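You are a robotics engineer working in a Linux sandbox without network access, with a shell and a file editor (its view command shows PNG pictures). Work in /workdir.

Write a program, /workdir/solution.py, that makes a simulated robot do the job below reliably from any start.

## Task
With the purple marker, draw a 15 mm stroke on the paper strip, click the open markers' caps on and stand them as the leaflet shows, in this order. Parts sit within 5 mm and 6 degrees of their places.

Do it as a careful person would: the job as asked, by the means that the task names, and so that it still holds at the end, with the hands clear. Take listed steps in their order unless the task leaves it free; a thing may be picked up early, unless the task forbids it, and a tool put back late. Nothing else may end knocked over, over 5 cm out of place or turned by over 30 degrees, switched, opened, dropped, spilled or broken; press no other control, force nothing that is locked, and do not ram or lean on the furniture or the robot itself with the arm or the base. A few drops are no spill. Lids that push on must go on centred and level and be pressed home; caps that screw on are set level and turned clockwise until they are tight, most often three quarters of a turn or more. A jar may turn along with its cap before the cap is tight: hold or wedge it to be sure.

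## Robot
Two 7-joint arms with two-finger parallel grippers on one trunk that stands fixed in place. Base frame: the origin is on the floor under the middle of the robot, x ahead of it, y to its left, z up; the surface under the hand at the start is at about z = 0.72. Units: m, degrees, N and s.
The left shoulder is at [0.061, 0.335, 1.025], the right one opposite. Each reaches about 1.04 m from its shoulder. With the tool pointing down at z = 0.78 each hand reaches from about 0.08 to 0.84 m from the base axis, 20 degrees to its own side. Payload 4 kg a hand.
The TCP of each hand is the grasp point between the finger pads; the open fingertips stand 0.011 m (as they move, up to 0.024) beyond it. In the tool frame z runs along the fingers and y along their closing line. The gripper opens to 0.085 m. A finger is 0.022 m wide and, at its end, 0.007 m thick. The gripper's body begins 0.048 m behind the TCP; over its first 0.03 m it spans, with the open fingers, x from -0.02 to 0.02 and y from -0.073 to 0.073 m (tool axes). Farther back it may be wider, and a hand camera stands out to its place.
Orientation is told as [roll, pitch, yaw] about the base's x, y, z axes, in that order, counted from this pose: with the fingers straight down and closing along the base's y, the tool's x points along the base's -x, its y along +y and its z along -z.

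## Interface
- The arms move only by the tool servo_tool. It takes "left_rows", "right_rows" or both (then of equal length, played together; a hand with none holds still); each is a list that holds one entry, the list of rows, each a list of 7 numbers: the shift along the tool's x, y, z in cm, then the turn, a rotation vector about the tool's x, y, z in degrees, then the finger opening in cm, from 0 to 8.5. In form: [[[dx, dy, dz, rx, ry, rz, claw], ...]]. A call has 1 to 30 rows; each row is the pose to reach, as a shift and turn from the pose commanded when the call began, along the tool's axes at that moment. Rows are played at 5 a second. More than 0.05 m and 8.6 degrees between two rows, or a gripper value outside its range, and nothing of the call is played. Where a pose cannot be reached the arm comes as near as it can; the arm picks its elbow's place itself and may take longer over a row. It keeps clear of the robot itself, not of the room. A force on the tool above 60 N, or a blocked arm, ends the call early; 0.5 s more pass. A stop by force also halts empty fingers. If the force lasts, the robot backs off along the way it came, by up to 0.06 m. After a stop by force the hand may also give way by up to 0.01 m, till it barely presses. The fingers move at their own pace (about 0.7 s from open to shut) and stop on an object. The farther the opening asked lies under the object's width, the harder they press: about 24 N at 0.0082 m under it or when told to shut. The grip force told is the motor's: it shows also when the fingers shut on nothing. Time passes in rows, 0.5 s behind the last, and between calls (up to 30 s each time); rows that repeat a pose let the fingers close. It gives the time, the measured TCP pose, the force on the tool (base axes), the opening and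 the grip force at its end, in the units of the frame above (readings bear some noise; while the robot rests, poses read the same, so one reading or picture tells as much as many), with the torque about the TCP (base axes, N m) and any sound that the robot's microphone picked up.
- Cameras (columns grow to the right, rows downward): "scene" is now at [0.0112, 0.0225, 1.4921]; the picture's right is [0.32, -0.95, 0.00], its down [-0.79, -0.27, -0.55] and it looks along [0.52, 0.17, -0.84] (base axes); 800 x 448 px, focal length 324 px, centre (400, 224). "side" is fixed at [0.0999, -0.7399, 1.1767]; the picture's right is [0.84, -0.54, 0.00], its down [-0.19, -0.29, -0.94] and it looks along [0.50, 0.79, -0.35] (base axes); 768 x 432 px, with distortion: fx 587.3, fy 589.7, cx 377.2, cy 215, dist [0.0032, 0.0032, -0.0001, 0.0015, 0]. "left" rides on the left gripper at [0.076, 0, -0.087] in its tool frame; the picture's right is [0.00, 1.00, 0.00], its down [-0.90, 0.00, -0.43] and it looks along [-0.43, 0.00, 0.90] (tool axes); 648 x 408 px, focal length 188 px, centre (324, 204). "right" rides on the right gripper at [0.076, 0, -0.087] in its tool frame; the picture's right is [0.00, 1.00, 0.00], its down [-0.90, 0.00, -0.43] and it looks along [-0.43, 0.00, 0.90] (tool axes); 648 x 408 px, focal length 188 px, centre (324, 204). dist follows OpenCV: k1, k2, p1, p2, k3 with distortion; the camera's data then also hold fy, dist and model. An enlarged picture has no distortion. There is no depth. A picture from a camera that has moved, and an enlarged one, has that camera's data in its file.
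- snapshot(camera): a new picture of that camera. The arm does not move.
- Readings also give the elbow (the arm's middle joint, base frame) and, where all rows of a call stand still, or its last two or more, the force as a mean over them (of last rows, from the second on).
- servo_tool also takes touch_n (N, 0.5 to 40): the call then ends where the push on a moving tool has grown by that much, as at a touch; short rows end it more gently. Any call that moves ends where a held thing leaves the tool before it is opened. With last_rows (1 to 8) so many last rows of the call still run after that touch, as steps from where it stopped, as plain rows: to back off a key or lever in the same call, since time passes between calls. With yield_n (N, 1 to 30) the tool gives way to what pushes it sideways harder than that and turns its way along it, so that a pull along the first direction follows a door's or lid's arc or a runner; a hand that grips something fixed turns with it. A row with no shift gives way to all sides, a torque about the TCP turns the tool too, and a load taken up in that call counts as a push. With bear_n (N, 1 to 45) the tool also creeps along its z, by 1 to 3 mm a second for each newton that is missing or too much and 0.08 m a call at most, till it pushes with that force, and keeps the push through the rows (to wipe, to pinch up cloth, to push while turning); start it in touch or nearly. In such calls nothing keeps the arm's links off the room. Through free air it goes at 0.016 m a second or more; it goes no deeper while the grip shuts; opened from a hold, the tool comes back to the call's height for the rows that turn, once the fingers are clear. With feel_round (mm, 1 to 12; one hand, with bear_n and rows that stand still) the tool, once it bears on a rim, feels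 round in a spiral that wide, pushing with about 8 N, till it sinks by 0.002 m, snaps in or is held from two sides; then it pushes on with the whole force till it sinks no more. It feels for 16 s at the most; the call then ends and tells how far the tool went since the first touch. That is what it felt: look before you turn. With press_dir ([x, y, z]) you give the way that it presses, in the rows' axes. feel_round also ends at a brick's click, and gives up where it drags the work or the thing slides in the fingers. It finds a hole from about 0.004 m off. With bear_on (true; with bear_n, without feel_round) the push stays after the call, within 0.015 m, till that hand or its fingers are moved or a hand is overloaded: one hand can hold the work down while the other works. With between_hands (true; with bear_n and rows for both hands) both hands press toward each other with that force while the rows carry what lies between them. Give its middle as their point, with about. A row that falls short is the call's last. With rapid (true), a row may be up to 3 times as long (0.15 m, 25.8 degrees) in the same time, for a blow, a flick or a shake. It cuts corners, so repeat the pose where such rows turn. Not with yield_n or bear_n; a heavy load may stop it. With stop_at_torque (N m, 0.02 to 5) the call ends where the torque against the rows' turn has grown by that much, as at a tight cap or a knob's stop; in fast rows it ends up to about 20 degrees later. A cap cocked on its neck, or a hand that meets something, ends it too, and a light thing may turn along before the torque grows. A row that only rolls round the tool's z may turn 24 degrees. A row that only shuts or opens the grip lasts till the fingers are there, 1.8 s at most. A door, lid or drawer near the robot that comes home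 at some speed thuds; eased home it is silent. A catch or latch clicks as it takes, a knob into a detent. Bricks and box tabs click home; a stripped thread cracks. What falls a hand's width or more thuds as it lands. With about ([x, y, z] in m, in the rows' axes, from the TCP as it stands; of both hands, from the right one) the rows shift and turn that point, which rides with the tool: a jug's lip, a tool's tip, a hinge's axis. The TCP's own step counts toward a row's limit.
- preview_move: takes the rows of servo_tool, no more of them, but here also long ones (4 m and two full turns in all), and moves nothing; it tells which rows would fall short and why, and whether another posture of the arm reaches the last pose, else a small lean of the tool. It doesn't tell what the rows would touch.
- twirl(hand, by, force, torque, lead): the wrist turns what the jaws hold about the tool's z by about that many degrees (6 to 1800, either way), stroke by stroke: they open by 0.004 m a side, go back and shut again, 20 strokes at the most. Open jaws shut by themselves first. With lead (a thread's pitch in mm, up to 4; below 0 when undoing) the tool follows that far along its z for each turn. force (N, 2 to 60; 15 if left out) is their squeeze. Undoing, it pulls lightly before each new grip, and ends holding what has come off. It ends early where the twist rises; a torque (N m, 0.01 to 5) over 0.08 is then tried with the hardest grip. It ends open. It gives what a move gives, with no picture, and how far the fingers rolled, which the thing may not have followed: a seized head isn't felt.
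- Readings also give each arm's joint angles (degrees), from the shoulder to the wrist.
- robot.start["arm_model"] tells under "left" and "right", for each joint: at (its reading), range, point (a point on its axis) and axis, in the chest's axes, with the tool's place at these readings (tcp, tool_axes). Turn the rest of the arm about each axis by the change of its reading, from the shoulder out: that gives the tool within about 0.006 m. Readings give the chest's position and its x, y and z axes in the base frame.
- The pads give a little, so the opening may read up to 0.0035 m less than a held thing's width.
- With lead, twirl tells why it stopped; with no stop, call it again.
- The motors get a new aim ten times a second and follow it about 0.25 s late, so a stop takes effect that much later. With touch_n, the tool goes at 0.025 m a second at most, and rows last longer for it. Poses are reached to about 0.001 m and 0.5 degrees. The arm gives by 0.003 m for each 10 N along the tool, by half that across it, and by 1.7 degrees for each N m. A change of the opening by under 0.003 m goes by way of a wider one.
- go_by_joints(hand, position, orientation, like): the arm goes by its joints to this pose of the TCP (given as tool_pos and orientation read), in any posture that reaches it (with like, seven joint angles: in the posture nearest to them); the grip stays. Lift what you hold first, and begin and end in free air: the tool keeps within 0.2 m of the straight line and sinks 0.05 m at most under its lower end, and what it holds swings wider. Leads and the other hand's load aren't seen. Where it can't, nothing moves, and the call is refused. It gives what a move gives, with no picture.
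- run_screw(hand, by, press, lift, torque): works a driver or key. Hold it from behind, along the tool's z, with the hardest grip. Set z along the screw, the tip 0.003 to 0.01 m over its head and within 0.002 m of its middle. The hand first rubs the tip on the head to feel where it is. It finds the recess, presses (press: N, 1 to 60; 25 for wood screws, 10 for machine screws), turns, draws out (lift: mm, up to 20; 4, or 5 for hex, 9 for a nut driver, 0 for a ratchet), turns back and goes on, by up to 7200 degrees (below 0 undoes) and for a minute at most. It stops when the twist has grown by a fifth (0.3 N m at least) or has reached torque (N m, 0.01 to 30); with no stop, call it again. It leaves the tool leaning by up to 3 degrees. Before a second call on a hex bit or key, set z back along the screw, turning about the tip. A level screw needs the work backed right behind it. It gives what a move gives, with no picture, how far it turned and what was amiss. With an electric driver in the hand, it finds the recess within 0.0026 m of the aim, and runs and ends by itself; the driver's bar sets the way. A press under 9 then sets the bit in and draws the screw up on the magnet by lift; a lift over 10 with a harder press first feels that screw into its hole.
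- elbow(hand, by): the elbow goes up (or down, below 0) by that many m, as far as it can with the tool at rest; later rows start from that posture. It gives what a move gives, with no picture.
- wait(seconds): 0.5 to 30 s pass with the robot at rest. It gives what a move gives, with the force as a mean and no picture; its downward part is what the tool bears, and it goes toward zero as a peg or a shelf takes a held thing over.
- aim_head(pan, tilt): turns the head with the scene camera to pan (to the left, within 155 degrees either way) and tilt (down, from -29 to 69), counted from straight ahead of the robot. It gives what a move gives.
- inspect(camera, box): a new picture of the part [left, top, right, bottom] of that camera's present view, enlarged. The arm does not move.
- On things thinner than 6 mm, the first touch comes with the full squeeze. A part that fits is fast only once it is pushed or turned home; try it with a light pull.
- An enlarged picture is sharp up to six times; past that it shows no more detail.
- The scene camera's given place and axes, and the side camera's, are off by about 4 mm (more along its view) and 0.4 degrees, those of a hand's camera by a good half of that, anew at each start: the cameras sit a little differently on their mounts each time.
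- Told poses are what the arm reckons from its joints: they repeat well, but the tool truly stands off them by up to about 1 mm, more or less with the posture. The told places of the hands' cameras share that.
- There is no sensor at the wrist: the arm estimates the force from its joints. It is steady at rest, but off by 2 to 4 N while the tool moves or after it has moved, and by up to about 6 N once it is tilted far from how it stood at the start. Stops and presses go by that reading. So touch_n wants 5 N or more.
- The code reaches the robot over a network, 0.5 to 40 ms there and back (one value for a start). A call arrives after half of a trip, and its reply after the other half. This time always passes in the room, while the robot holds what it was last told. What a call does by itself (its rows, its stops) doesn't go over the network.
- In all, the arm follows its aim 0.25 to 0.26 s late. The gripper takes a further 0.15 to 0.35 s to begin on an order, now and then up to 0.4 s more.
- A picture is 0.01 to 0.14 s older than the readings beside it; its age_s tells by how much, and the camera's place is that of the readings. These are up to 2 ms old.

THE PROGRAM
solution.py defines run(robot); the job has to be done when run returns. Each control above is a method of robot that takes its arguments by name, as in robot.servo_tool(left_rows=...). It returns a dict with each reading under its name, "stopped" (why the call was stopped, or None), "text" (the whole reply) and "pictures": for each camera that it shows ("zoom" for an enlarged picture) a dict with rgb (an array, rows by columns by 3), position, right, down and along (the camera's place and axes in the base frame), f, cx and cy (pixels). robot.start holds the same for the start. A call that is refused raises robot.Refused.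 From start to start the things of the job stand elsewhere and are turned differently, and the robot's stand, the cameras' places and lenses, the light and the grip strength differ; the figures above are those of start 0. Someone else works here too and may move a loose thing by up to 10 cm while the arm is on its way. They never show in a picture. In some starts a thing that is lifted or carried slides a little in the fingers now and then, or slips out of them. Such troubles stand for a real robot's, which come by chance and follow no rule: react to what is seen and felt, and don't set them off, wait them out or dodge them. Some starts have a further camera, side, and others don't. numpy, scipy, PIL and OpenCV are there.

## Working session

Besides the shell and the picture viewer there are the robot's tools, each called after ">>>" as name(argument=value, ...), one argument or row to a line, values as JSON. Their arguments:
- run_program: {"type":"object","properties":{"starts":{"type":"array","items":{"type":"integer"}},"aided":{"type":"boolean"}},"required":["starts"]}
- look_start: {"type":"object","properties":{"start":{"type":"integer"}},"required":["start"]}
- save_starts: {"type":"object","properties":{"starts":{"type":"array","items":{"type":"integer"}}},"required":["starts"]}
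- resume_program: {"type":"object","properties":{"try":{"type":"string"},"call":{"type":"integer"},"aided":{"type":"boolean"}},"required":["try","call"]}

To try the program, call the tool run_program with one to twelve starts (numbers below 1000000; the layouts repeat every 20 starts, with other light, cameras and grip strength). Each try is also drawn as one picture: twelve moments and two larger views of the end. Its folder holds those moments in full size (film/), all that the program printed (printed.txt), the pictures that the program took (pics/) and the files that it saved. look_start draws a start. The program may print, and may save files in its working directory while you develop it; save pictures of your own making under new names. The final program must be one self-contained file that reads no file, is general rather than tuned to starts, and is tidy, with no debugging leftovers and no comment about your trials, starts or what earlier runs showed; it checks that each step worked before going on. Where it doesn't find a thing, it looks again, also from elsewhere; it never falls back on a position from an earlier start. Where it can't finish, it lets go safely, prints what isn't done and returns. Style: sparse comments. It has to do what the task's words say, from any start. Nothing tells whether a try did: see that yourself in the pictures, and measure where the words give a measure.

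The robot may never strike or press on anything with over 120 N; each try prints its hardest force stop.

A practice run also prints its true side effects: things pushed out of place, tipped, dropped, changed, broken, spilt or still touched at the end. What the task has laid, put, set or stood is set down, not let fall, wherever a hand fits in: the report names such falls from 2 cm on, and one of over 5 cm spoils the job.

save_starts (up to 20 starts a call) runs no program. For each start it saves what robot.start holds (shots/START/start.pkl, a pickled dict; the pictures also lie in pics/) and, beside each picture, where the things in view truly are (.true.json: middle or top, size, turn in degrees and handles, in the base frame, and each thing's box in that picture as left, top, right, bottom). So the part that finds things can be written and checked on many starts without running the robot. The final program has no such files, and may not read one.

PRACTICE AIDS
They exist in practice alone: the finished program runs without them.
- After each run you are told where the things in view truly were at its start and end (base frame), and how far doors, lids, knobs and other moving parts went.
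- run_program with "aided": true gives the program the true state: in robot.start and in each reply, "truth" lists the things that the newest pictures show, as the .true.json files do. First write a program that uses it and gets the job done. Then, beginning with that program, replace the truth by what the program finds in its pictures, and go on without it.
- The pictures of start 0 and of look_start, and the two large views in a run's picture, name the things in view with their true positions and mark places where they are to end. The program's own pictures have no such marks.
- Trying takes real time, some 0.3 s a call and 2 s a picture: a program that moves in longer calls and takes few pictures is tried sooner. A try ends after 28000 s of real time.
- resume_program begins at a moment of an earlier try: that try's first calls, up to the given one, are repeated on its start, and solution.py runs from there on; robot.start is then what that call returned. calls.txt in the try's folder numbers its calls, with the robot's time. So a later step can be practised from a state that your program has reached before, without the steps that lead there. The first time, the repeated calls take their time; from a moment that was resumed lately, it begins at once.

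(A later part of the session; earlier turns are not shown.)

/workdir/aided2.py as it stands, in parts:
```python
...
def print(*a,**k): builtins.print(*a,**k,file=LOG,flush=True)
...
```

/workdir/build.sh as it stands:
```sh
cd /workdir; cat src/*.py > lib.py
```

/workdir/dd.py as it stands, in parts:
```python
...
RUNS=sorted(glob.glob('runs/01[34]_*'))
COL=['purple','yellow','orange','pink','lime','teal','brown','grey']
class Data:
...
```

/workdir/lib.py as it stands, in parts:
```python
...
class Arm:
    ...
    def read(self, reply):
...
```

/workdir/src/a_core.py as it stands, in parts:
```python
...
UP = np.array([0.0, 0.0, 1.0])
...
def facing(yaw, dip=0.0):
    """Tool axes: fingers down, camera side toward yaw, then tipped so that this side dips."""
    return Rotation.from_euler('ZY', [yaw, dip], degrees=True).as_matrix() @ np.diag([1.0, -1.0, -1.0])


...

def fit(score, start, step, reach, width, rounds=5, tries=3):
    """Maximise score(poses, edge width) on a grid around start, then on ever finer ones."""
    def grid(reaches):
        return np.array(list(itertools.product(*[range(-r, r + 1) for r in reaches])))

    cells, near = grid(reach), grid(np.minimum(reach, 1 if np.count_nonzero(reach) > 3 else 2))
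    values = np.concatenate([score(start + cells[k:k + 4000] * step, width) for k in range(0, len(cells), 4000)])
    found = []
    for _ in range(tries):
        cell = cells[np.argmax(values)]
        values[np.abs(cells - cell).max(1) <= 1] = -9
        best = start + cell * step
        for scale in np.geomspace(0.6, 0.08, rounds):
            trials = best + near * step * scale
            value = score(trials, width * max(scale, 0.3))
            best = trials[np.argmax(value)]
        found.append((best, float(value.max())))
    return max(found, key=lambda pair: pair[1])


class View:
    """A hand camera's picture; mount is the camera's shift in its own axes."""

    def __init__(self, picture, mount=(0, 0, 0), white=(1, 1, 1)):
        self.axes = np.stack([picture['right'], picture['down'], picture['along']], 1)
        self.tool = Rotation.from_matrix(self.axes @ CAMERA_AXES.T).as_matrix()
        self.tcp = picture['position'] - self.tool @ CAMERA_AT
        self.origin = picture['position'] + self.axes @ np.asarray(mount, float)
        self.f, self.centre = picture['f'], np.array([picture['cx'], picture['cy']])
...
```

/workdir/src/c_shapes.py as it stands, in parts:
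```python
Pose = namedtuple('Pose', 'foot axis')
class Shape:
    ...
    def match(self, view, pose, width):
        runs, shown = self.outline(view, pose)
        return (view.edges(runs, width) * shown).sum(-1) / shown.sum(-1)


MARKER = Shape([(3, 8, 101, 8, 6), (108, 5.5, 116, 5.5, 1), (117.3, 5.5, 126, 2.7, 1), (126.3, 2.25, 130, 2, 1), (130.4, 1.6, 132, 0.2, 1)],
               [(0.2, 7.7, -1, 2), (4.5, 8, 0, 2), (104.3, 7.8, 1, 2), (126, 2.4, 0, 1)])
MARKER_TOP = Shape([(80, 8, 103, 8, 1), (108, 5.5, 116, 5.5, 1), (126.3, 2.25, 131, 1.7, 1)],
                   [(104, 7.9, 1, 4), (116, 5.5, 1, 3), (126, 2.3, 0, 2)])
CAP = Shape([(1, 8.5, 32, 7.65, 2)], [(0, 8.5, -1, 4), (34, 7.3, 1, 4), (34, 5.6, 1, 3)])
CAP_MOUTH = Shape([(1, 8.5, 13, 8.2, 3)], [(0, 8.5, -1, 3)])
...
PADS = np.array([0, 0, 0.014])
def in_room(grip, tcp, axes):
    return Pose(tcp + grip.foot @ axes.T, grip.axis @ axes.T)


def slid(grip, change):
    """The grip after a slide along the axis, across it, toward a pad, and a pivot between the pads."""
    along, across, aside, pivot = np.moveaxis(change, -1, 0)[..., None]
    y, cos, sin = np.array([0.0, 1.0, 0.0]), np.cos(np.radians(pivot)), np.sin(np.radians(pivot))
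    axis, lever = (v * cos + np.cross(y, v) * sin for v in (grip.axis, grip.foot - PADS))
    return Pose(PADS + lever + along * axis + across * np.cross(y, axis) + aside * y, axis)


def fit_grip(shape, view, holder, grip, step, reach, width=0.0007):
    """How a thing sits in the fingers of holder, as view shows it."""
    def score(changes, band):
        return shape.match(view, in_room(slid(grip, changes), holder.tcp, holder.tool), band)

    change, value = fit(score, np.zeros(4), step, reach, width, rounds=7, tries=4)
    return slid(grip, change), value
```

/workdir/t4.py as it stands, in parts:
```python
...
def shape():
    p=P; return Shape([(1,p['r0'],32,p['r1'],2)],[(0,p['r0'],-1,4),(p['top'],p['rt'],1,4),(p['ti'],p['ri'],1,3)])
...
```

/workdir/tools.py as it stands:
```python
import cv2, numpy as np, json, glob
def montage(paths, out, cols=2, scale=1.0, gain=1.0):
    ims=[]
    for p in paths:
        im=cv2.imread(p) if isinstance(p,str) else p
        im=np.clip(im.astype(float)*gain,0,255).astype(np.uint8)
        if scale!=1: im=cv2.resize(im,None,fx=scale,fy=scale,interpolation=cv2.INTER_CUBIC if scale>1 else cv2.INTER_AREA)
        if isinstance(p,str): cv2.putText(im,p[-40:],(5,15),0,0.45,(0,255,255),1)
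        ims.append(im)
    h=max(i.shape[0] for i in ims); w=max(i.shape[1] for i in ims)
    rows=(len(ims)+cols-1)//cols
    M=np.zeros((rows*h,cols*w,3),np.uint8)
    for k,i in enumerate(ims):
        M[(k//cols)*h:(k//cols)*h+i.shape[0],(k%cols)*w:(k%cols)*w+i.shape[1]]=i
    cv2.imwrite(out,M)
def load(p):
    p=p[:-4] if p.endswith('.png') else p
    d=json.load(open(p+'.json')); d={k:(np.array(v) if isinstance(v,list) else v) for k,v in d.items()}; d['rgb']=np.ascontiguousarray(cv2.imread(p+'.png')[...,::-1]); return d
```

View /workdir/tmp/m.png

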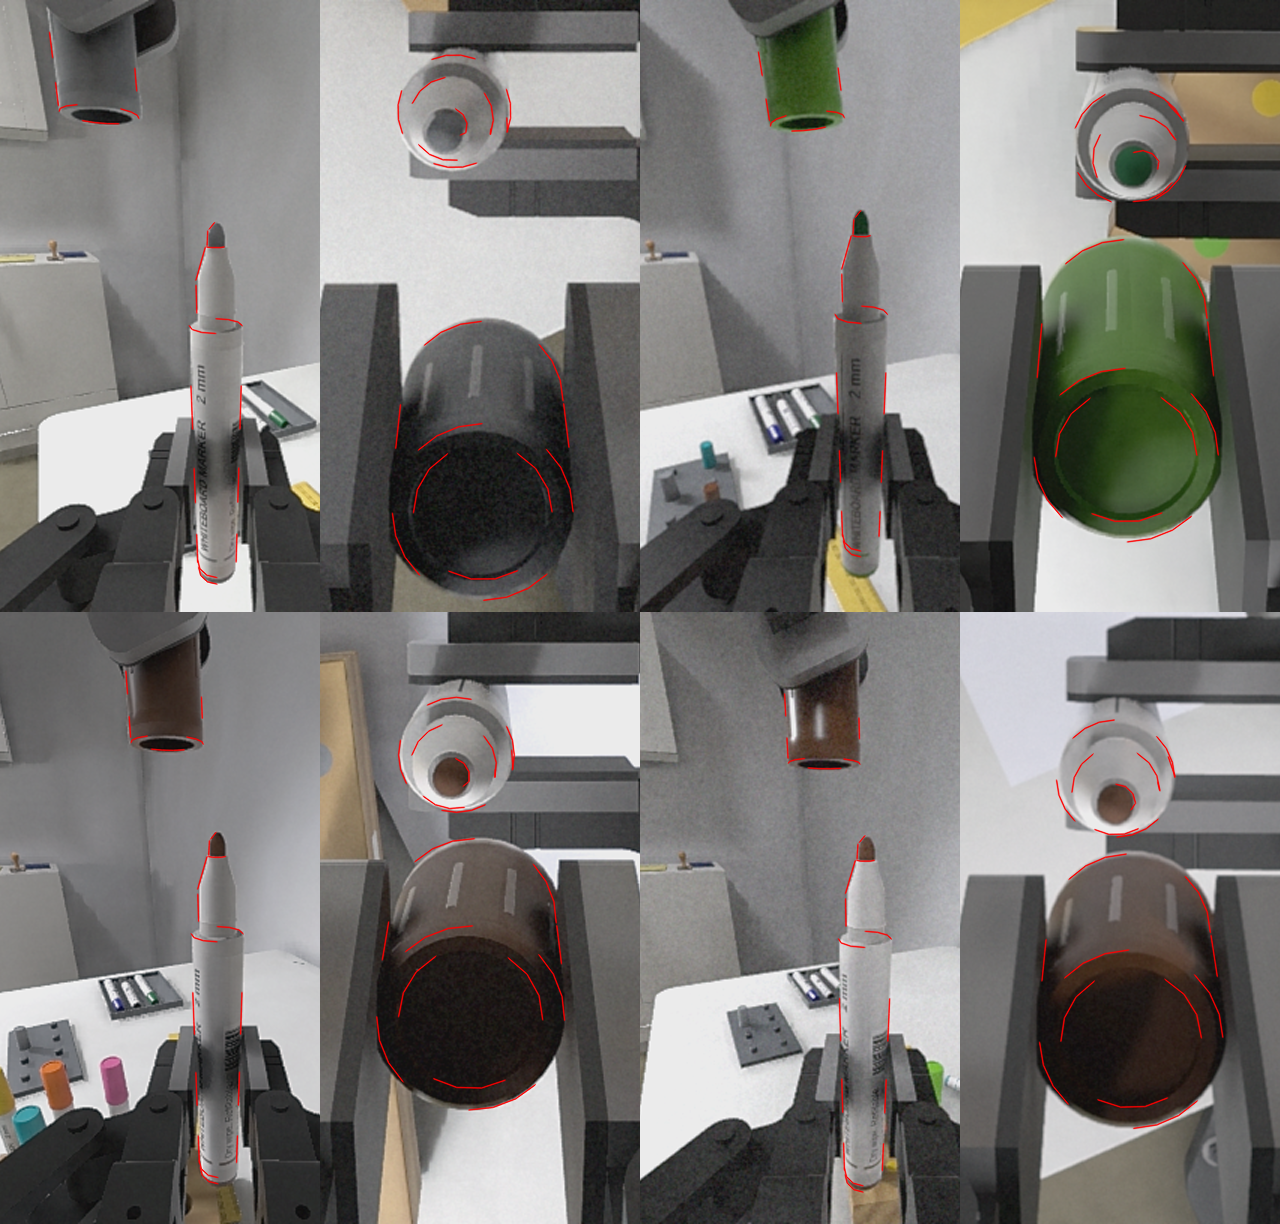

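```bash
cd /workdir; python3 - <<'E'
s=open('src/a_core.py').read()
a,b=s.index("def fit("),s.index("class View")
s=s[:a]+'''def fit(score, start, step, reach, width, tries=3):
    """Maximise score(poses, edge width): a grid around start, then a shrinking cloud around its best cells."""
    cells = np.array(list(itertools.product(*[range(-r, r + 1) for r in reach])))
    values = np.concatenate([score(start + cells[k:k + 3000] * step, width) for k in range(0, len(cells), 3000)])
    draws = np.random.default_rng(0).standard_normal((9, 20 * len(step), len(step)))
    found = []
    for _ in range(tries):
        cell = cells[np.argmax(values)]
        values[np.abs(cells - cell).max(1) <= 1] = -9
        spread = 0.6 * np.eye(len(step))
        for draw, band in zip(draws, np.geomspace(0.8, 0.3, len(draws))):
            cloud = cell + np.vstack([0 * draw[:1], draw, -draw]) @ spread.T
            value = score(start + cloud * step, width * band)
            best = cloud[np.argsort(-value)[:len(cloud) // 8]]
            spread = np.linalg.cholesky(0.8 * (best - cell).T @ (best - cell) / len(best) + 0.2 * spread @ spread.T)
            cell = best.mean(0)
        found.append((start + cell * step, float(value.max())))
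    return max(found, key=lambda pair: pair[1])


'''+s[b:]
open('src/a_core.py','w').write(s)
s=open('src/c_shapes.py').read()
s=s[:s.index("def fit_grip")]+'''def fit_grip(grip, step, reach, shape, view, other_shape=None, other_view=None):
    """How a thing sits in the fingers, from the hand's own view and perhaps the other hand's."""
    def score(changes, width):
        own = changes[:, :4]
        value = shape.match(view, in_room(slid(grip, own), view.tcp, view.tool), width)
        if other_view is not None:
            # The two arms disagree a little about where they are.
            other = own + changes[:, 4:] @ np.eye(2, 4, 1)
            value = (value + other_shape.match(other_view, in_room(slid(grip, other), view.tcp, view.tool), width)) / 2
        return value - np.log1p((changes / usual) ** 2).sum(1) * PRIOR[0]

    count = 4 if other_view is None else 6
    usual = np.array([0.004, 0.0015, 0.0005, 2.5, 0.001, 0.0015])[:count]
    change, value = fit(score, np.zeros(count), np.array([*step, 0.0008, 0.001])[:count], [*reach, 0, 1][:count], 0.0008, tries=4)
    if other_view is not None:
        change[1] += change[4]
    return slid(grip, change[:4]), value


PRIOR=[0.01]
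'''
open('src/c_shapes.py','w').write(s)
E
sh build.sh; cat > t5.py <<'E'
from dd import *
import sys
PRIOR[0]=float(sys.argv[1]); wrong=float(sys.argv[2]); rng=np.random.default_rng(1)
GM=Pose(np.array([-.058,0,.015]),np.array([1.,0,0])); up=facing(-25,-20).T@UP; GC=Pose(PADS-0.024*up,up)
def diff(g,g0,s): 
    d=(g.foot+s*g.axis-g0.foot-s*g0.axis)*1000; n=np.cross([0,1,0],g0.axis); return np.array([d@g0.axis,d@n,np.degrees(np.arcsin(g.axis@n))])
A=[];t0=time.time()
for r in RUNS[::int(sys.argv[3])]:
    d=Data(r)
    for c in COL:
        if c+'_meetR' not in d.D: continue
        L,R=d(c+'_meetL'),d(c+'_meetR')
        w=lambda g:slid(g,rng.uniform(-1,1,4)*[.008,.003,0,10]*wrong)
        m,s1=fit_grip(w(GM),[.002,.0015,.0004,1.5],[6,3,0,9],MARKER,R,MARKER_TOP,L)
        k,s2=fit_grip(w(GC),[.002,.0015,.0004,3],[5,4,0,5],CAP,L,CAP_MOUTH,R)
        tm=((np.array(R.truth[c+' marker']['centre'])-R.tcp)@R.tool-[.008,0,.015])*1000
        a=np.r_[diff(m,GM,.132),s1*100,diff(k,GC,0),s2*100,tm[0],-tm[2],R.truth.get(c+' marker cap',{'tilt':0})['tilt']]; A.append(a)
        if a[-1]>2 and not wrong: print(d.name,c,a)
A=np.array(A); print(sys.argv,(time.time()-t0)/len(A)); print(A.mean(0),A.std(0),A.min(0),A.max(0),sep='\n'); 
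if not wrong: np.save('tmp/A.npy',A)
else: B=np.load('tmp/A.npy'); print('dev',(A-B).std(0),np.abs(A-B).max(0))
E
python3 t5.py 0.01 0 2; python3 t5.py 0.01 1 2
```

```text
108 lime [-0.4  0.4 -0.1 57.5 -0.5 -2.2  4.2 63.7 -0.2  0.   4. ]
119 yellow [-0.6 -0.2  0.3 47.8  0.2 -1.5  1.6 57.2 -0.6 -0.2  5. ]
['t5.py', '0.01', '0', '2'] 1.0147515643726697
[-0.5 -0.3  0.  50.5  0.4 -0.2  0.2 61.1 -0.3 -0.3  0.8]
[0.8 1.2 0.5 3.  0.7 1.3 0.9 3.1 0.9 0.8 0.9]
[-2.8 -2.6 -1.1 45.2 -1.2 -3.9 -1.2 51.8 -2.2 -1.8  0. ]
[ 1.5  2.   1.  57.5  2.4  4.4  4.2 68.   2.1  1.4  5. ]
['t5.py', '0.01', '1', '2'] 0.9033571720123291
[-0.6 -0.4 -0.2 47.9  0.4 -0.2  0.1 58.5 -0.3 -0.3  0.8]
[0.8 1.3 1.  3.  0.7 1.3 1.2 3.5 0.9 0.8 0.9]
[-2.7 -3.7 -5.7 41.7 -1.  -3.8 -2.7 49.7 -2.2 -1.8  0. ]
[ 1.5  2.2  1.4 56.2  2.5  4.4  4.2 65.7  2.1  1.4  5. ]
dev [0.1 0.5 0.7 1.3 0.1 0.1 0.8 1.6 0.  0.  0. ] [0.8 3.6 5.2 5.4 0.4 0.6 3.4 6.3 0.  0.  0. ]
```

```bash
cd /workdir && ls && ls src && cat src/a_core.py
```

```text
__pycache__
aided1.py
aided2.py
an1.py
base.py
body.py
build.sh
cal.py
dd.py
exp.py
lib.py
pics
runs
shots
show.py
solution.py
src
start0
t2.py
t3.py
t4.py
t5.py
t_mount.py
t_ov.py
tmp
tools.py
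vw.py
a_core.py
b_mount.py
c_shapes.py
f_arm.py
"""Draw a test stroke with the purple marker, then cap each open marker and stand it behind its dot.

The right hand takes a marker from the tray and offers it nib up. The left hand clicks the cap
on, keeps hold of the cap and lowers the marker into its hole. Lengths in m, angles in degrees.
"""
import itertools
from collections import namedtuple

import cv2
import numpy as np
from scipy.optimize import linear_sum_assignment
from scipy.spatial.transform import Rotation

TABLE = 0.72
UP = np.array([0.0, 0.0, 1.0])
TOOL_DOWN = np.diag([-1.0, 1.0, -1.0])
CAMERA_AT = np.array([0.0757, 0.0, -0.0872])
CAMERA_AXES = np.array([[0, -0.9028, -0.43], [1, 0, 0], [0, -0.43, 0.9028]])


class Setback(Exception):
    """A step did not work; the job looks again and repeats it."""


def unit(v):
    return v / np.maximum(np.linalg.norm(v, axis=-1, keepdims=True), 1e-9)


def heading(yaw):
    a = np.radians(yaw)
    return np.stack([np.cos(a), np.sin(a), np.zeros_like(a)], -1)


def azimuth(v):
    return float(np.degrees(np.arctan2(v[1], v[0])))


def wrap(angle):
    return (angle + 180) % 360 - 180


def at_height(p, z):
    return np.array([p[0], p[1], z])


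def facing(yaw, dip=0.0):
    """Tool axes: fingers down, camera side toward yaw, then tipped so that this side dips."""
    return Rotation.from_euler('ZY', [yaw, dip], degrees=True).as_matrix() @ np.diag([1.0, -1.0, -1.0])


def swing(a, b):
    """The least rotation that takes direction a to direction b."""
    normal = np.cross(a, b)
    return Rotation.from_rotvec(unit(normal) * np.arctan2(np.linalg.norm(normal), a @ b)).as_matrix()


def lines(starts, ends, pieces):
    """Straight lines cut into runs of four points: (..., line, 3) to (..., run, 4, 3)."""
    t = ((np.arange(pieces)[:, None] + np.linspace(0, 1, 4)) / pieces)[..., None]
    starts, ends = np.asarray(starts)[..., None, None, :], np.asarray(ends)[..., None, None, :]
    runs = starts + t * (ends - starts)
    return runs.reshape(runs.shape[:-4] + (-1, 4, 3))


def arcs(centre, u, v, first=0, last=360, pieces=8):
    """Runs along centre + u cos + v sin."""
    a = np.radians(first + (last - first) * (np.arange(pieces)[:, None] + np.linspace(0, 1, 4)) / pieces)[..., None]
    centre, u, v = (np.asarray(x)[..., None, None, :] for x in (centre, u, v))
    return centre + u * np.cos(a) + v * np.sin(a)


def fit(score, start, step, reach, width, tries=3):
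    """Maximise score(poses, edge width): a grid around start, then a shrinking cloud around its best cells."""
    cells = np.array(list(itertools.product(*[range(-r, r + 1) for r in reach])))
    values = np.concatenate([score(start + cells[k:k + 3000] * step, width) for k in range(0, len(cells), 3000)])
    draws = np.random.default_rng(0).standard_normal((9, 20 * len(step), len(step)))
    found = []
    for _ in range(tries):
        cell = cells[np.argmax(values)]
        values[np.abs(cells - cell).max(1) <= 1] = -9
        spread = 0.6 * np.eye(len(step))
        for draw, band in zip(draws, np.geomspace(0.8, 0.3, len(draws))):
            cloud = cell + np.vstack([0 * draw[:1], draw, -draw]) @ spread.T
            value = score(start + cloud * step, width * band)
            best = cloud[np.argsort(-value)[:len(cloud) // 8]]
            spread = np.linalg.cholesky(0.8 * (best - cell).T @ (best - cell) / len(best) + 0.2 * spread @ spread.T)
            cell = best.mean(0)
        found.append((start + cell * step, float(value.max())))
    return max(found, key=lambda pair: pair[1])


class View:
    """A hand camera's picture; mount is the camera's shift in its own axes."""

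    def __init__(self, picture, mount=(0, 0, 0), white=(1, 1, 1)):
        self.axes = np.stack([picture['right'], picture['down'], picture['along']], 1)
        self.tool = Rotation.from_matrix(self.axes @ CAMERA_AXES.T).as_matrix()
        self.tcp = picture['position'] - self.tool @ CAMERA_AT
        self.origin = picture['position'] + self.axes @ np.asarray(mount, float)
        self.f, self.centre = picture['f'], np.array([picture['cx'], picture['cy']])
        self.size = np.array(picture['rgb'].shape[1::-1])
        self.rgb = (picture['rgb'].astype(np.float32) + 4) / np.float32(white)
        self.blurs = {}

    def log(self, blur):
        blur = round(min(max(blur, 0.6), 4), 1)
        if blur not in self.blurs:
            self.blurs[blur] = np.log(cv2.GaussianBlur(self.rgb, (0, 0), blur))
        return self.blurs[blur]

    def project(self, points):
        d = ((points - self.origin) @ self.axes).astype(np.float32)
        return np.float32(self.centre) + np.float32(self.f) * d[..., :2] / np.maximum(d[..., 2:], 1e-3)

    def holds(self, uv):
        return np.all((uv > 2) & (uv < self.size - 2), axis=-1)

    def pick(self, uv, blur):
        flat = np.clip(uv.reshape(-1, 2) - 0.5, -9, 2000).astype(np.float32)
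        out = cv2.remap(self.log(blur), np.resize(flat, (-(-len(flat) // 1024), 1024, 2)), None,
                        cv2.INTER_LINEAR, borderMode=cv2.BORDER_REPLICATE)
        return out.reshape(-1, 3)[:len(flat)].reshape(uv.shape[:-1] + (3,))

    def colours(self, points, blur=1.0):
        """Log colours relative to white."""
        return self.pick(self.project(points), blur)

    def pixels(self, length, points):
        depth = (np.reshape(points, (-1, 3))[::7] - self.origin) @ self.axes[:, 2]
        return length * self.f / max(float(depth.mean()), 0.03)

    def edges(self, runs, width):
        """How clearly each run lies on an edge of the picture, from 0 to 1."""
        pixels = max(self.pixels(width, runs), 1.0)
        uv = self.project(runs)
        middle = (uv[..., 1:, :] + uv[..., :-1, :]) / 2
        across = unit(np.diff(uv, axis=-2))[..., ::-1] * np.float32([pixels, -pixels])
        step = (self.pick(middle + across, 0.6 * pixels) - self.pick(middle - across, 0.6 * pixels)).mean(-2)
        step = np.linalg.norm(step, axis=-1)
        return step / (step + 0.35) * self.holds(middle[..., 1, :])
```

```bash
cd /workdir && cat src/b_mount.py src/c_shapes.py src/f_arm.py
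```

```text
def fit_mount(view, gap):
    """The camera's true shift on its mount, from a view of the edges of its own open pads."""
    long = np.array([[(11, 1.3, -25), (11, 1.3, 5)], [(11, 6.5, -25), (11, 6.5, 5)],
                     [(-11, 0, -25), (-11, 0, 5)], [(-7, 0, 11), (7, 0, 11)]])
    short = np.array([[(10, 1.5, 9), (10, 6, 9)], [(11, 2, -26.4), (11, 6, -26.4)]])
    pad = np.vstack([lines(long[:, 0], long[:, 1], 4), lines(short[:, 0], short[:, 1], 3)]) / 1000 + [0, gap / 2, 0]
    runs = view.tcp + np.vstack([pad, pad * [1, -1, 1]]) @ view.tool.T

    def score(shifts, width):
        return view.edges(runs - (shifts @ view.axes.T)[:, None, None], width).mean(-1)

    return fit(score, np.zeros(3), [0.001, 0.001, 0.0015], [7, 7, 7], 0.0007)


Pose = namedtuple('Pose', 'foot axis')


class Shape:
    """A round thing's outline, in mm from its foot along its axis.

    sides: (from, radius, to, radius, pieces); rims: (at, radius, the way its face looks or 0, pieces).
    """

    def __init__(self, sides, rims):
        runs, looks = [], []
        for s0, r0, s1, r1, pieces in sides:
            runs += list(lines([(s0, r0, 0), (s0, -r0, 0)], [(s1, r1, 0), (s1, -r1, 0)], pieces))
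            looks += [0] * 2 * pieces
        for s, r, face, pieces in rims:
            runs += list(arcs((s, 0, 0), (0, r, 0), (0, 0, r), 0, 180 + 180 * abs(face), pieces * (1 + abs(face))))
            looks += [0] * pieces + [face] * pieces * abs(face)
        self.runs, self.looks = np.array(runs) / 1000, np.array(looks)

    def outline(self, view, pose):
        """The runs as this view would see them, and which of them face it."""
        eye = view.origin - pose.foot
        side = unit(np.cross(eye, pose.axis))
        frame = np.stack([np.broadcast_to(pose.axis, side.shape), side, np.cross(pose.axis, side)], -2)
        runs = (self.runs.reshape(-1, 3) @ frame).reshape(frame.shape[:-2] + self.runs.shape) + pose.foot[..., None, None, :]
        return runs, self.looks * (np.sum(eye * pose.axis, -1)[..., None] - self.runs[:, 0, 0]) >= 0

    def match(self, view, pose, width):
        runs, shown = self.outline(view, pose)
        return (view.edges(runs, width) * shown).sum(-1) / shown.sum(-1)


MARKER = Shape([(3, 8, 101, 8, 6), (108, 5.5, 116, 5.5, 1), (117.3, 5.5, 126, 2.7, 1), (126.3, 2.25, 130, 2, 1), (130.4, 1.6, 132, 0.2, 1)],
               [(0.2, 7.7, -1, 2), (4.5, 8, 0, 2), (104.3, 7.8, 1, 2), (126, 2.4, 0, 1)])
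MARKER_TOP = Shape([(80, 8, 103, 8, 1), (108, 5.5, 116, 5.5, 1), (126.3, 2.25, 131, 1.7, 1)],
                   [(104, 7.9, 1, 4), (116, 5.5, 1, 3), (126, 2.3, 0, 2)])
CAP = Shape([(1, 8.5, 32, 7.65, 2)], [(0, 8.5, -1, 4), (34, 7.3, 1, 4), (34, 5.6, 1, 3)])
CAP_MOUTH = Shape([(1, 8.5, 13, 8.2, 3)], [(0, 8.5, -1, 3)])
CAPPED = Shape([(2, 8, 100, 8, 4), (105, 8.5, 136, 7.65, 1)], [(0.2, 7.8, -1, 6), (104, 8.5, 0, 4), (138, 7.3, 1, 3), (138, 5.6, 1, 2)])
PADS = np.array([0, 0, 0.014])


def in_room(grip, tcp, axes):
    return Pose(tcp + grip.foot @ axes.T, grip.axis @ axes.T)


def slid(grip, change):
    """The grip after a slide along the axis, across it, toward a pad, and a pivot between the pads."""
    along, across, aside, pivot = np.moveaxis(change, -1, 0)[..., None]
    y, cos, sin = np.array([0.0, 1.0, 0.0]), np.cos(np.radians(pivot)), np.sin(np.radians(pivot))
    axis, lever = (v * cos + np.cross(y, v) * sin for v in (grip.axis, grip.foot - PADS))
    return Pose(PADS + lever + along * axis + across * np.cross(y, axis) + aside * y, axis)


def fit_grip(grip, step, reach, shape, view, other_shape=None, other_view=None):
    """How a thing sits in the fingers, from the hand's own view and perhaps the other hand's."""
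    def score(changes, width):
        own = changes[:, :4]
        value = shape.match(view, in_room(slid(grip, own), view.tcp, view.tool), width)
        if other_view is not None:
            # The two arms disagree a little about where they are.
            other = own + changes[:, 4:] @ np.eye(2, 4, 1)
            value = (value + other_shape.match(other_view, in_room(slid(grip, other), view.tcp, view.tool), width)) / 2
        return value - np.log1p((changes / usual) ** 2).sum(1) * PRIOR[0]

    count = 4 if other_view is None else 6
    usual = np.array([0.004, 0.0015, 0.0005, 2.5, 0.001, 0.0015])[:count]
    change, value = fit(score, np.zeros(count), np.array([*step, 0.0008, 0.001])[:count], [*reach, 0, 1][:count], 0.0008, tries=4)
    if other_view is not None:
        change[1] += change[4]
    return slid(grip, change[:4]), value


PRIOR=[0.01]
class Arm:
    """One arm with its hand camera; tcp and axes are the pose that it has been told."""

    def __init__(self, robot, name):
        self.robot, self.name = robot, name
        self.mount, self.white = np.zeros(3), np.ones(3)
        self.claw = 0.085
        self.tcp = np.zeros(3)
        self.axes = np.eye(3)
        self.read(robot.start)

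    def read(self, reply):
        self.reply = reply
        self.gap = reply[self.name + '_finger_gap']
        self.force = np.array(reply[self.name + '_contact_force'])
        self.felt = np.array(reply[self.name + '_tool_pos'])
        axes = Rotation.from_euler('xyz', reply[self.name + '_orientation'], degrees=True).as_matrix() @ TOOL_DOWN
        if reply['stopped'] or np.linalg.norm(self.felt - self.tcp) > 0.003 or np.abs(axes - self.axes).max() > 0.02:
            self.tcp, self.axes = self.felt, axes

    def rows(self, stops, step):
        """Rows along straight lines through stops, each a pair of TCP and tool axes."""
        rows, tcp, axes = [], self.tcp, self.axes
        for to, to_axes in stops:
            turn = Rotation.from_matrix(axes.T @ to_axes).as_rotvec()
            count = int(max(np.linalg.norm(to - tcp) / step, np.linalg.norm(turn) / 0.14)) + 1
            for k in np.arange(1, count + 1) / count:
                rows.append((tcp + k * (to - tcp), axes @ Rotation.from_rotvec(k * turn).as_matrix()))
            tcp, axes = to, to_axes
        return rows

    def encode(self, rows):
        return {self.name + '_rows': [[
            [*(100 * self.axes.T @ (tcp - self.tcp)).tolist(),
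             *Rotation.from_matrix(self.axes.T @ axes).as_rotvec(degrees=True).tolist(), 100 * self.claw]
            for tcp, axes in rows]]}

    def follow(self, stops, claw=None, step=0.04, hold=0, **options):
        """Go through stops; False if a touch or anything else ends the move early."""
        self.claw = self.claw if claw is None else claw
        rows = self.rows(stops, step)
        rows += rows[-1:] * hold
        for k in range(0, len(rows), 30):
            reply = self.robot.servo_tool(**self.encode(rows[k:k + 30]), **options)
            self.tcp, self.axes = rows[k:k + 30][-1]
            self.read(reply)
            if reply['stopped']:
                return False
        return True

    def move(self, tcp=None, axes=None, **options):
        return self.follow([(self.tcp if tcp is None else tcp, self.axes if axes is None else axes)], **options)

    def grip(self, claw):
        self.move(claw=claw, hold=2)

    def take_posture(self, tcp, axes, like):
        orientation = Rotation.from_matrix(axes @ TOOL_DOWN).as_euler('xyz', degrees=True)
        self.read(self.robot.go_by_joints(hand=self.name, position=list(tcp), orientation=orientation.tolist(), like=like))

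    def look(self, points=None, margin=0.01):
        """A picture of the whole view, or enlarged around points."""
        if points is None:
            reply, key = self.robot.snapshot(camera=self.name), self.name
        else:
            seen = ((np.reshape(points, (-1, 3)) - self.tcp) @ self.axes - CAMERA_AT) @ CAMERA_AXES
            depth = np.maximum(seen[:, 2:], 0.03)
            size = np.array(self.robot.start['pictures'][self.name]['rgb'].shape[1::-1])
            f = self.robot.start['pictures'][self.name]['f']
            low = (size / 2 + f * (seen[:, :2] - margin) / depth).min(0)
            high = (size / 2 + f * (seen[:, :2] + margin) / depth).max(0)
            half = size / 2 * np.clip(((high - low) / size).max(), 1 / 5, 1)
            middle = np.clip((low + high) / 2, half, size - half)
            box = [int(v) for v in (*(middle - half), *(middle + half))]
            reply, key = self.robot.inspect(camera=self.name, box=box), 'zoom'
        self.shot = reply
        view = View(reply['pictures'][key], self.mount, self.white)
        self.tcp, self.axes = view.tcp, view.tool
        return view
```

```bash
cd /workdir && cat aided2.py && cat dd.py tools.py vw.py build.sh
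```

```text
import pickle,builtins
LOG=open('log.txt','w')
def print(*a,**k): builtins.print(*a,**k,file=LOG,flush=True)
np.set_printoptions(suppress=True,linewidth=200,precision=1)
ORDER=['purple','yellow','orange','pink','lime','teal','brown','grey']
HOLES=dict(yellow=(-63,29),orange=(-21,29),pink=(21,29),purple=(63,29),lime=(-63,-17),teal=(-21,-17),brown=(21,-17),grey=(63,-17))
def run(robot):
    L,R=Arm(robot,'left'),Arm(robot,'right')
    T={}; out={}
    def upd(r,tag=''):
        for t in r.get('truth',[]):
            o=T.get(t['name'])
            if o is not None and t['name'].split()[0]!=upd.c and np.linalg.norm(np.subtract(o['centre'],t['centre']))>0.004: print('  MOVED',tag,t['name'],o['centre'],o.get('yaw'),'->',t['centre'],t.get('yaw'),t.get('tilt'),'t',r.get('t'))
            T[t['name']]=t
    upd.c=''
    upd(robot.start)
    def C(n): return np.array(T[n]['centre'])
    def look(a,tag,pts=None,m=0.01):
        v=a.look(pts,m); upd(a.shot,tag)
        p=list(a.shot['pictures'].values())[0]; p['gap']=a.gap; p['truth']=dict(T); out[tag]=p
        return v
    def mv(a,tag,*args,**kw):
        ok=a.follow(*args,**kw) if isinstance(args[0],list) else a.move(*args,**kw)
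        upd(a.reply,tag)
        if not ok and 'touch_n' not in kw: print('  STOP',tag,a.reply['stopped'],a.reply.get('heard'),a.gap,a.felt*1000,'t',a.reply['t'])
        return ok
    def inhand(a,n): return (C(n)-a.felt)@a.axes*1000,T[n]['tilt']
    L.take_posture([0.52,0.35,1.06],facing(0),[0,30,0,70,0,80,0]); R.take_posture([0.52,-0.2,1.06],facing(0),[20,30,10,70,0,80,0])
    print(R.reply['left_joint angles'],R.reply['right_joint angles'])
    look(L,'L_survey'); look(R,'R_survey')
    caps0={c:C(c+' marker cap') for c in ORDER if c+' marker cap' in T}
    caps0['grey']=(caps0['yellow']+caps0['pink'])/2+0.0017*unit(caps0['lime']-caps0['orange'])*0; caps0['brown']=(caps0['orange']+caps0['purple'])/2
    MEET=np.array([0.55,0.07,1.02]); FR=facing(65,-90); FL=facing(-25,-20); H=heading(-25)
    def tcpL(top): return top-0.010*UP-0.014*FL[:,2]
    def topL(): return L.felt+0.010*UP+0.014*FL[:,2]
    try:
      for c in ORDER:
        upd.c=''; mn,cn=c+' marker',c+' marker cap'
        def capat():
            if cn in T: return C(cn)
            return caps0[c]-0.0025*heading(-30)
        for k in range(3):
            p=capat()+0.017*UP; g=tcpL(p)
            mv(L,'to cap',[(at_height(L.tcp,max(L.tcp[2],0.93)),FL),(at_height(g,0.93),FL),(at_height(g,0.815),FL)] if k==0 else at_height(g,0.815),claw=0.028)
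            look(L,c+'_plate',[p],0.04)
            if np.linalg.norm(capat()+0.017*UP-p)<0.002: break
            print('  CAP MOVED',p,capat())
        ok=mv(L,'down',g,step=0.01,touch_n=10); upd.c=c; L.grip(0); print(c,'pick cap',ok,L.gap,end=' ')
        mv(L,'lift',[(at_height(g,0.84),FL),(at_height(g,1.06),FL)])
        for k in range(3):
            p=C(mn); yaw=wrap(T[mn]['yaw']+90); yaw=yaw if abs(yaw)<90 else wrap(yaw+180); g=p-0.008*heading(yaw)+0.015*UP
            mv(R,'to marker',[(at_height(R.tcp,max(R.tcp[2],0.85)),R.axes),(at_height(g,0.9),facing(yaw)),(at_height(g,0.80),facing(yaw))] if k==0 else at_height(g,0.8),claw=0.021)
            look(R,c+'_tray',[p-0.07*heading(yaw),p+0.07*heading(yaw)])
            if np.linalg.norm(C(mn)-p)<0.002: break
            print('  MARKER MOVED',p,C(mn))
        ok=mv(R,'down',g,step=0.01,touch_n=10); R.grip(0)
        print('marker',ok,R.gap,end=' ')
        if not mv(R,'lift',[(at_height(g,0.93),facing(yaw)),(MEET-FR@[0.074,0,0.015],FR)]): look(R,'lostR'); return
        nib=MEET
        if not mv(L,'meet',tcpL(nib+0.054*UP-0.015*H)): look(L,'lostL'); return
        look(L,c+'_meetL',[nib+0.056*UP-0.015*H,nib-0.04*UP]); look(R,c+'_meetR',[nib+0.04*UP-0.022*H,nib-0.13*UP])
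        print('inhand',((C(cn)+0.017*UP-topL())*1000,T[cn]['tilt']) if cn in T else None,L.gap,'marker',inhand(R,mn))
        mv(L,'line up',tcpL(nib+0.04*UP))
        ok=mv(L,'cap',tcpL(nib-0.003*UP),step=0.005,touch_n=14); print('  click',ok,L.reply.get('heard'),(topL()-nib)*1000,L.force,end=' ')
        if 'snap' not in str(L.reply.get('heard')): print('NO SNAP'); return
        R.grip(0.04); mv(R,'back',R.tcp-0.08*R.axes[:,2])
        mv(R,'away',[(R.tcp+[-0.03,-0.15,0],R.axes),(np.array([0.5,-0.3,0.97]),facing(0))])
        L.read(R.reply); L.tcp=L.felt
        def hole():
            s=T['bamboo stand']; return at_height(C('bamboo stand')+HOLES[c][0]/1000*heading(s['yaw'])+HOLES[c][1]/1000*heading(s['yaw']+90),s['centre'][2]+0.023)
        for k in range(3):
            h=hole()
            if not mv(L,'to stand',tcpL(at_height(h-0.035*H,1.02)),FL): look(L,'lostL'); return
            s=C('bamboo stand'); look(L,c+'_stand',[s+[0.1,0.1,0.02],s+[-0.1,-0.1,0.02],s+[0.1,-0.1,0.02],s+[-0.1,0.1,0.02]])
            if np.linalg.norm(hole()-h)<0.002: break
            print('  STAND MOVED')
        print('  over',((C(mn)+0.072*UP-topL())*1000,T[mn]['tilt']),L.gap,(L.felt-tcpL(at_height(h-0.035*H,1.02)))*1000,end=' ')
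        mv(L,'above',[(tcpL(at_height(h,1.02)),FL),(tcpL(h+0.148*UP),FL)]); look(L,c+'_hole',[h,h+0.148*UP],0.02)
        for d in [(0,0),(2,0),(-2,0),(0,2),(0,-2),(4,0),(-4,0),(3,2),(3,-2),(-3,2),(-3,-2)]:
            o=(d[0]*H+d[1]*heading(65))/1000
            if d!=(0,0): mv(L,'retry',[(L.tcp+0.005*UP,FL),(tcpL(h+o+0.143*UP),FL)])
            ok=mv(L,'insert',tcpL(h+o+0.094*UP),step=0.01,touch_n=6)
            if (topL()-h)[2]<0.106: break
            print('MISS',d,(topL()-h)*1000,end=' ')
        print('in',ok,(topL()-h)*1000,end=' ')
        L.grip(0.026); L.tcp=L.felt; mv(L,'up',at_height(L.tcp,0.95)); look(L,c+'_done',[h,h+0.1*UP],0.03); print((C(mn)-h)*1000,T[mn]['tilt'],'t',L.reply.get('t'))
    finally:
        pickle.dump(out,open('data.pkl','wb'))
from lib import *
from tools import montage
import pickle,glob,time,os
np.set_printoptions(suppress=True,linewidth=200,precision=1)
RUNS=sorted(glob.glob('runs/01[34]_*'))
COL=['purple','yellow','orange','pink','lime','teal','brown','grey']
class Data:
    def __init__(s,run):
        s.run=run; s.name=run.split('start')[-1]; s.D=pickle.load(open(run+'/data.pkl','rb'))
        f=run+'/mount.pkl'
        if not os.path.exists(f): pickle.dump({k:fit_mount(View(s.D[k+'_survey']),0.085)[0] for k in 'LR'},open(f,'wb'))
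        s.mount=pickle.load(open(f,'rb')); s.white={}
        for k in 'LR':
            v=View(s.D[k+'_survey']); g=np.stack(np.meshgrid(np.arange(.5,.8,.01),np.arange(-.15,.15,.01)+v.tcp[1],[TABLE]),-1).reshape(-1,3)
            c=v.colours(g); b=c.sum(1); s.white[k]=np.exp(np.median(c[(b>np.percentile(b,50))&(b<np.percentile(b,90))],0))
    def __call__(s,key):
        k='R' if key.endswith(('R','_tray')) or key.startswith('R_') else 'L'
        v=View(s.D[key],s.mount[k],s.white[k]); v.truth=s.D[key]['truth']; v.gap=s.D[key]['gap']; return v
def show(v,runs=None,S=1,text=''):
    im=np.clip(v.rgb/np.percentile(v.rgb,97),0,1)**0.7*235; im=cv2.resize(im.astype(np.uint8)[...,::-1],None,fx=S,fy=S,interpolation=cv2.INTER_CUBIC).copy()
    for R in ([] if runs is None else runs if isinstance(runs,list) else [runs]):
        for r in v.project(R): cv2.polylines(im,[((r*S-0.5)*16).astype(np.int32)],False,(0,0,255),1,cv2.LINE_AA,4)
    cv2.putText(im,text,(5,15),0,0.5,(0,255,255),1); return im
import cv2, numpy as np, json, glob
def montage(paths, out, cols=2, scale=1.0, gain=1.0):
    ims=[]
    for p in paths:
        im=cv2.imread(p) if isinstance(p,str) else p
        im=np.clip(im.astype(float)*gain,0,255).astype(np.uint8)
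        if scale!=1: im=cv2.resize(im,None,fx=scale,fy=scale,interpolation=cv2.INTER_CUBIC if scale>1 else cv2.INTER_AREA)
        if isinstance(p,str): cv2.putText(im,p[-40:],(5,15),0,0.45,(0,255,255),1)
        ims.append(im)
    h=max(i.shape[0] for i in ims); w=max(i.shape[1] for i in ims)
    rows=(len(ims)+cols-1)//cols
    M=np.zeros((rows*h,cols*w,3),np.uint8)
    for k,i in enumerate(ims):
        M[(k//cols)*h:(k//cols)*h+i.shape[0],(k%cols)*w:(k%cols)*w+i.shape[1]]=i
    cv2.imwrite(out,M)
def load(p):
    p=p[:-4] if p.endswith('.png') else p
    d=json.load(open(p+'.json')); d={k:(np.array(v) if isinstance(v,list) else v) for k,v in d.items()}; d['rgb']=np.ascontiguousarray(cv2.imread(p+'.png')[...,::-1]); return d
import sys,pickle,numpy as np
from tools import *
# vw.py out cols scale  run:key ...
ims=[];C={}
for a in sys.argv[4:]:
    r,k=a.split(':')
    if r not in C: C={r:pickle.load(open(glob.glob(f'runs/{r}*/data.pkl')[0],'rb'))}
    im=C[r][k]['rgb'][...,::-1].astype(float); im=np.clip(im*200/np.percentile(im,97),0,255).astype(np.uint8).copy()
    cv2.putText(im,a,(5,15),0,0.5,(0,255,255),1); ims.append(im)
montage(ims,sys.argv[1],int(sys.argv[2]),float(sys.argv[3]))
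cd /workdir; cat src/*.py > lib.py
```

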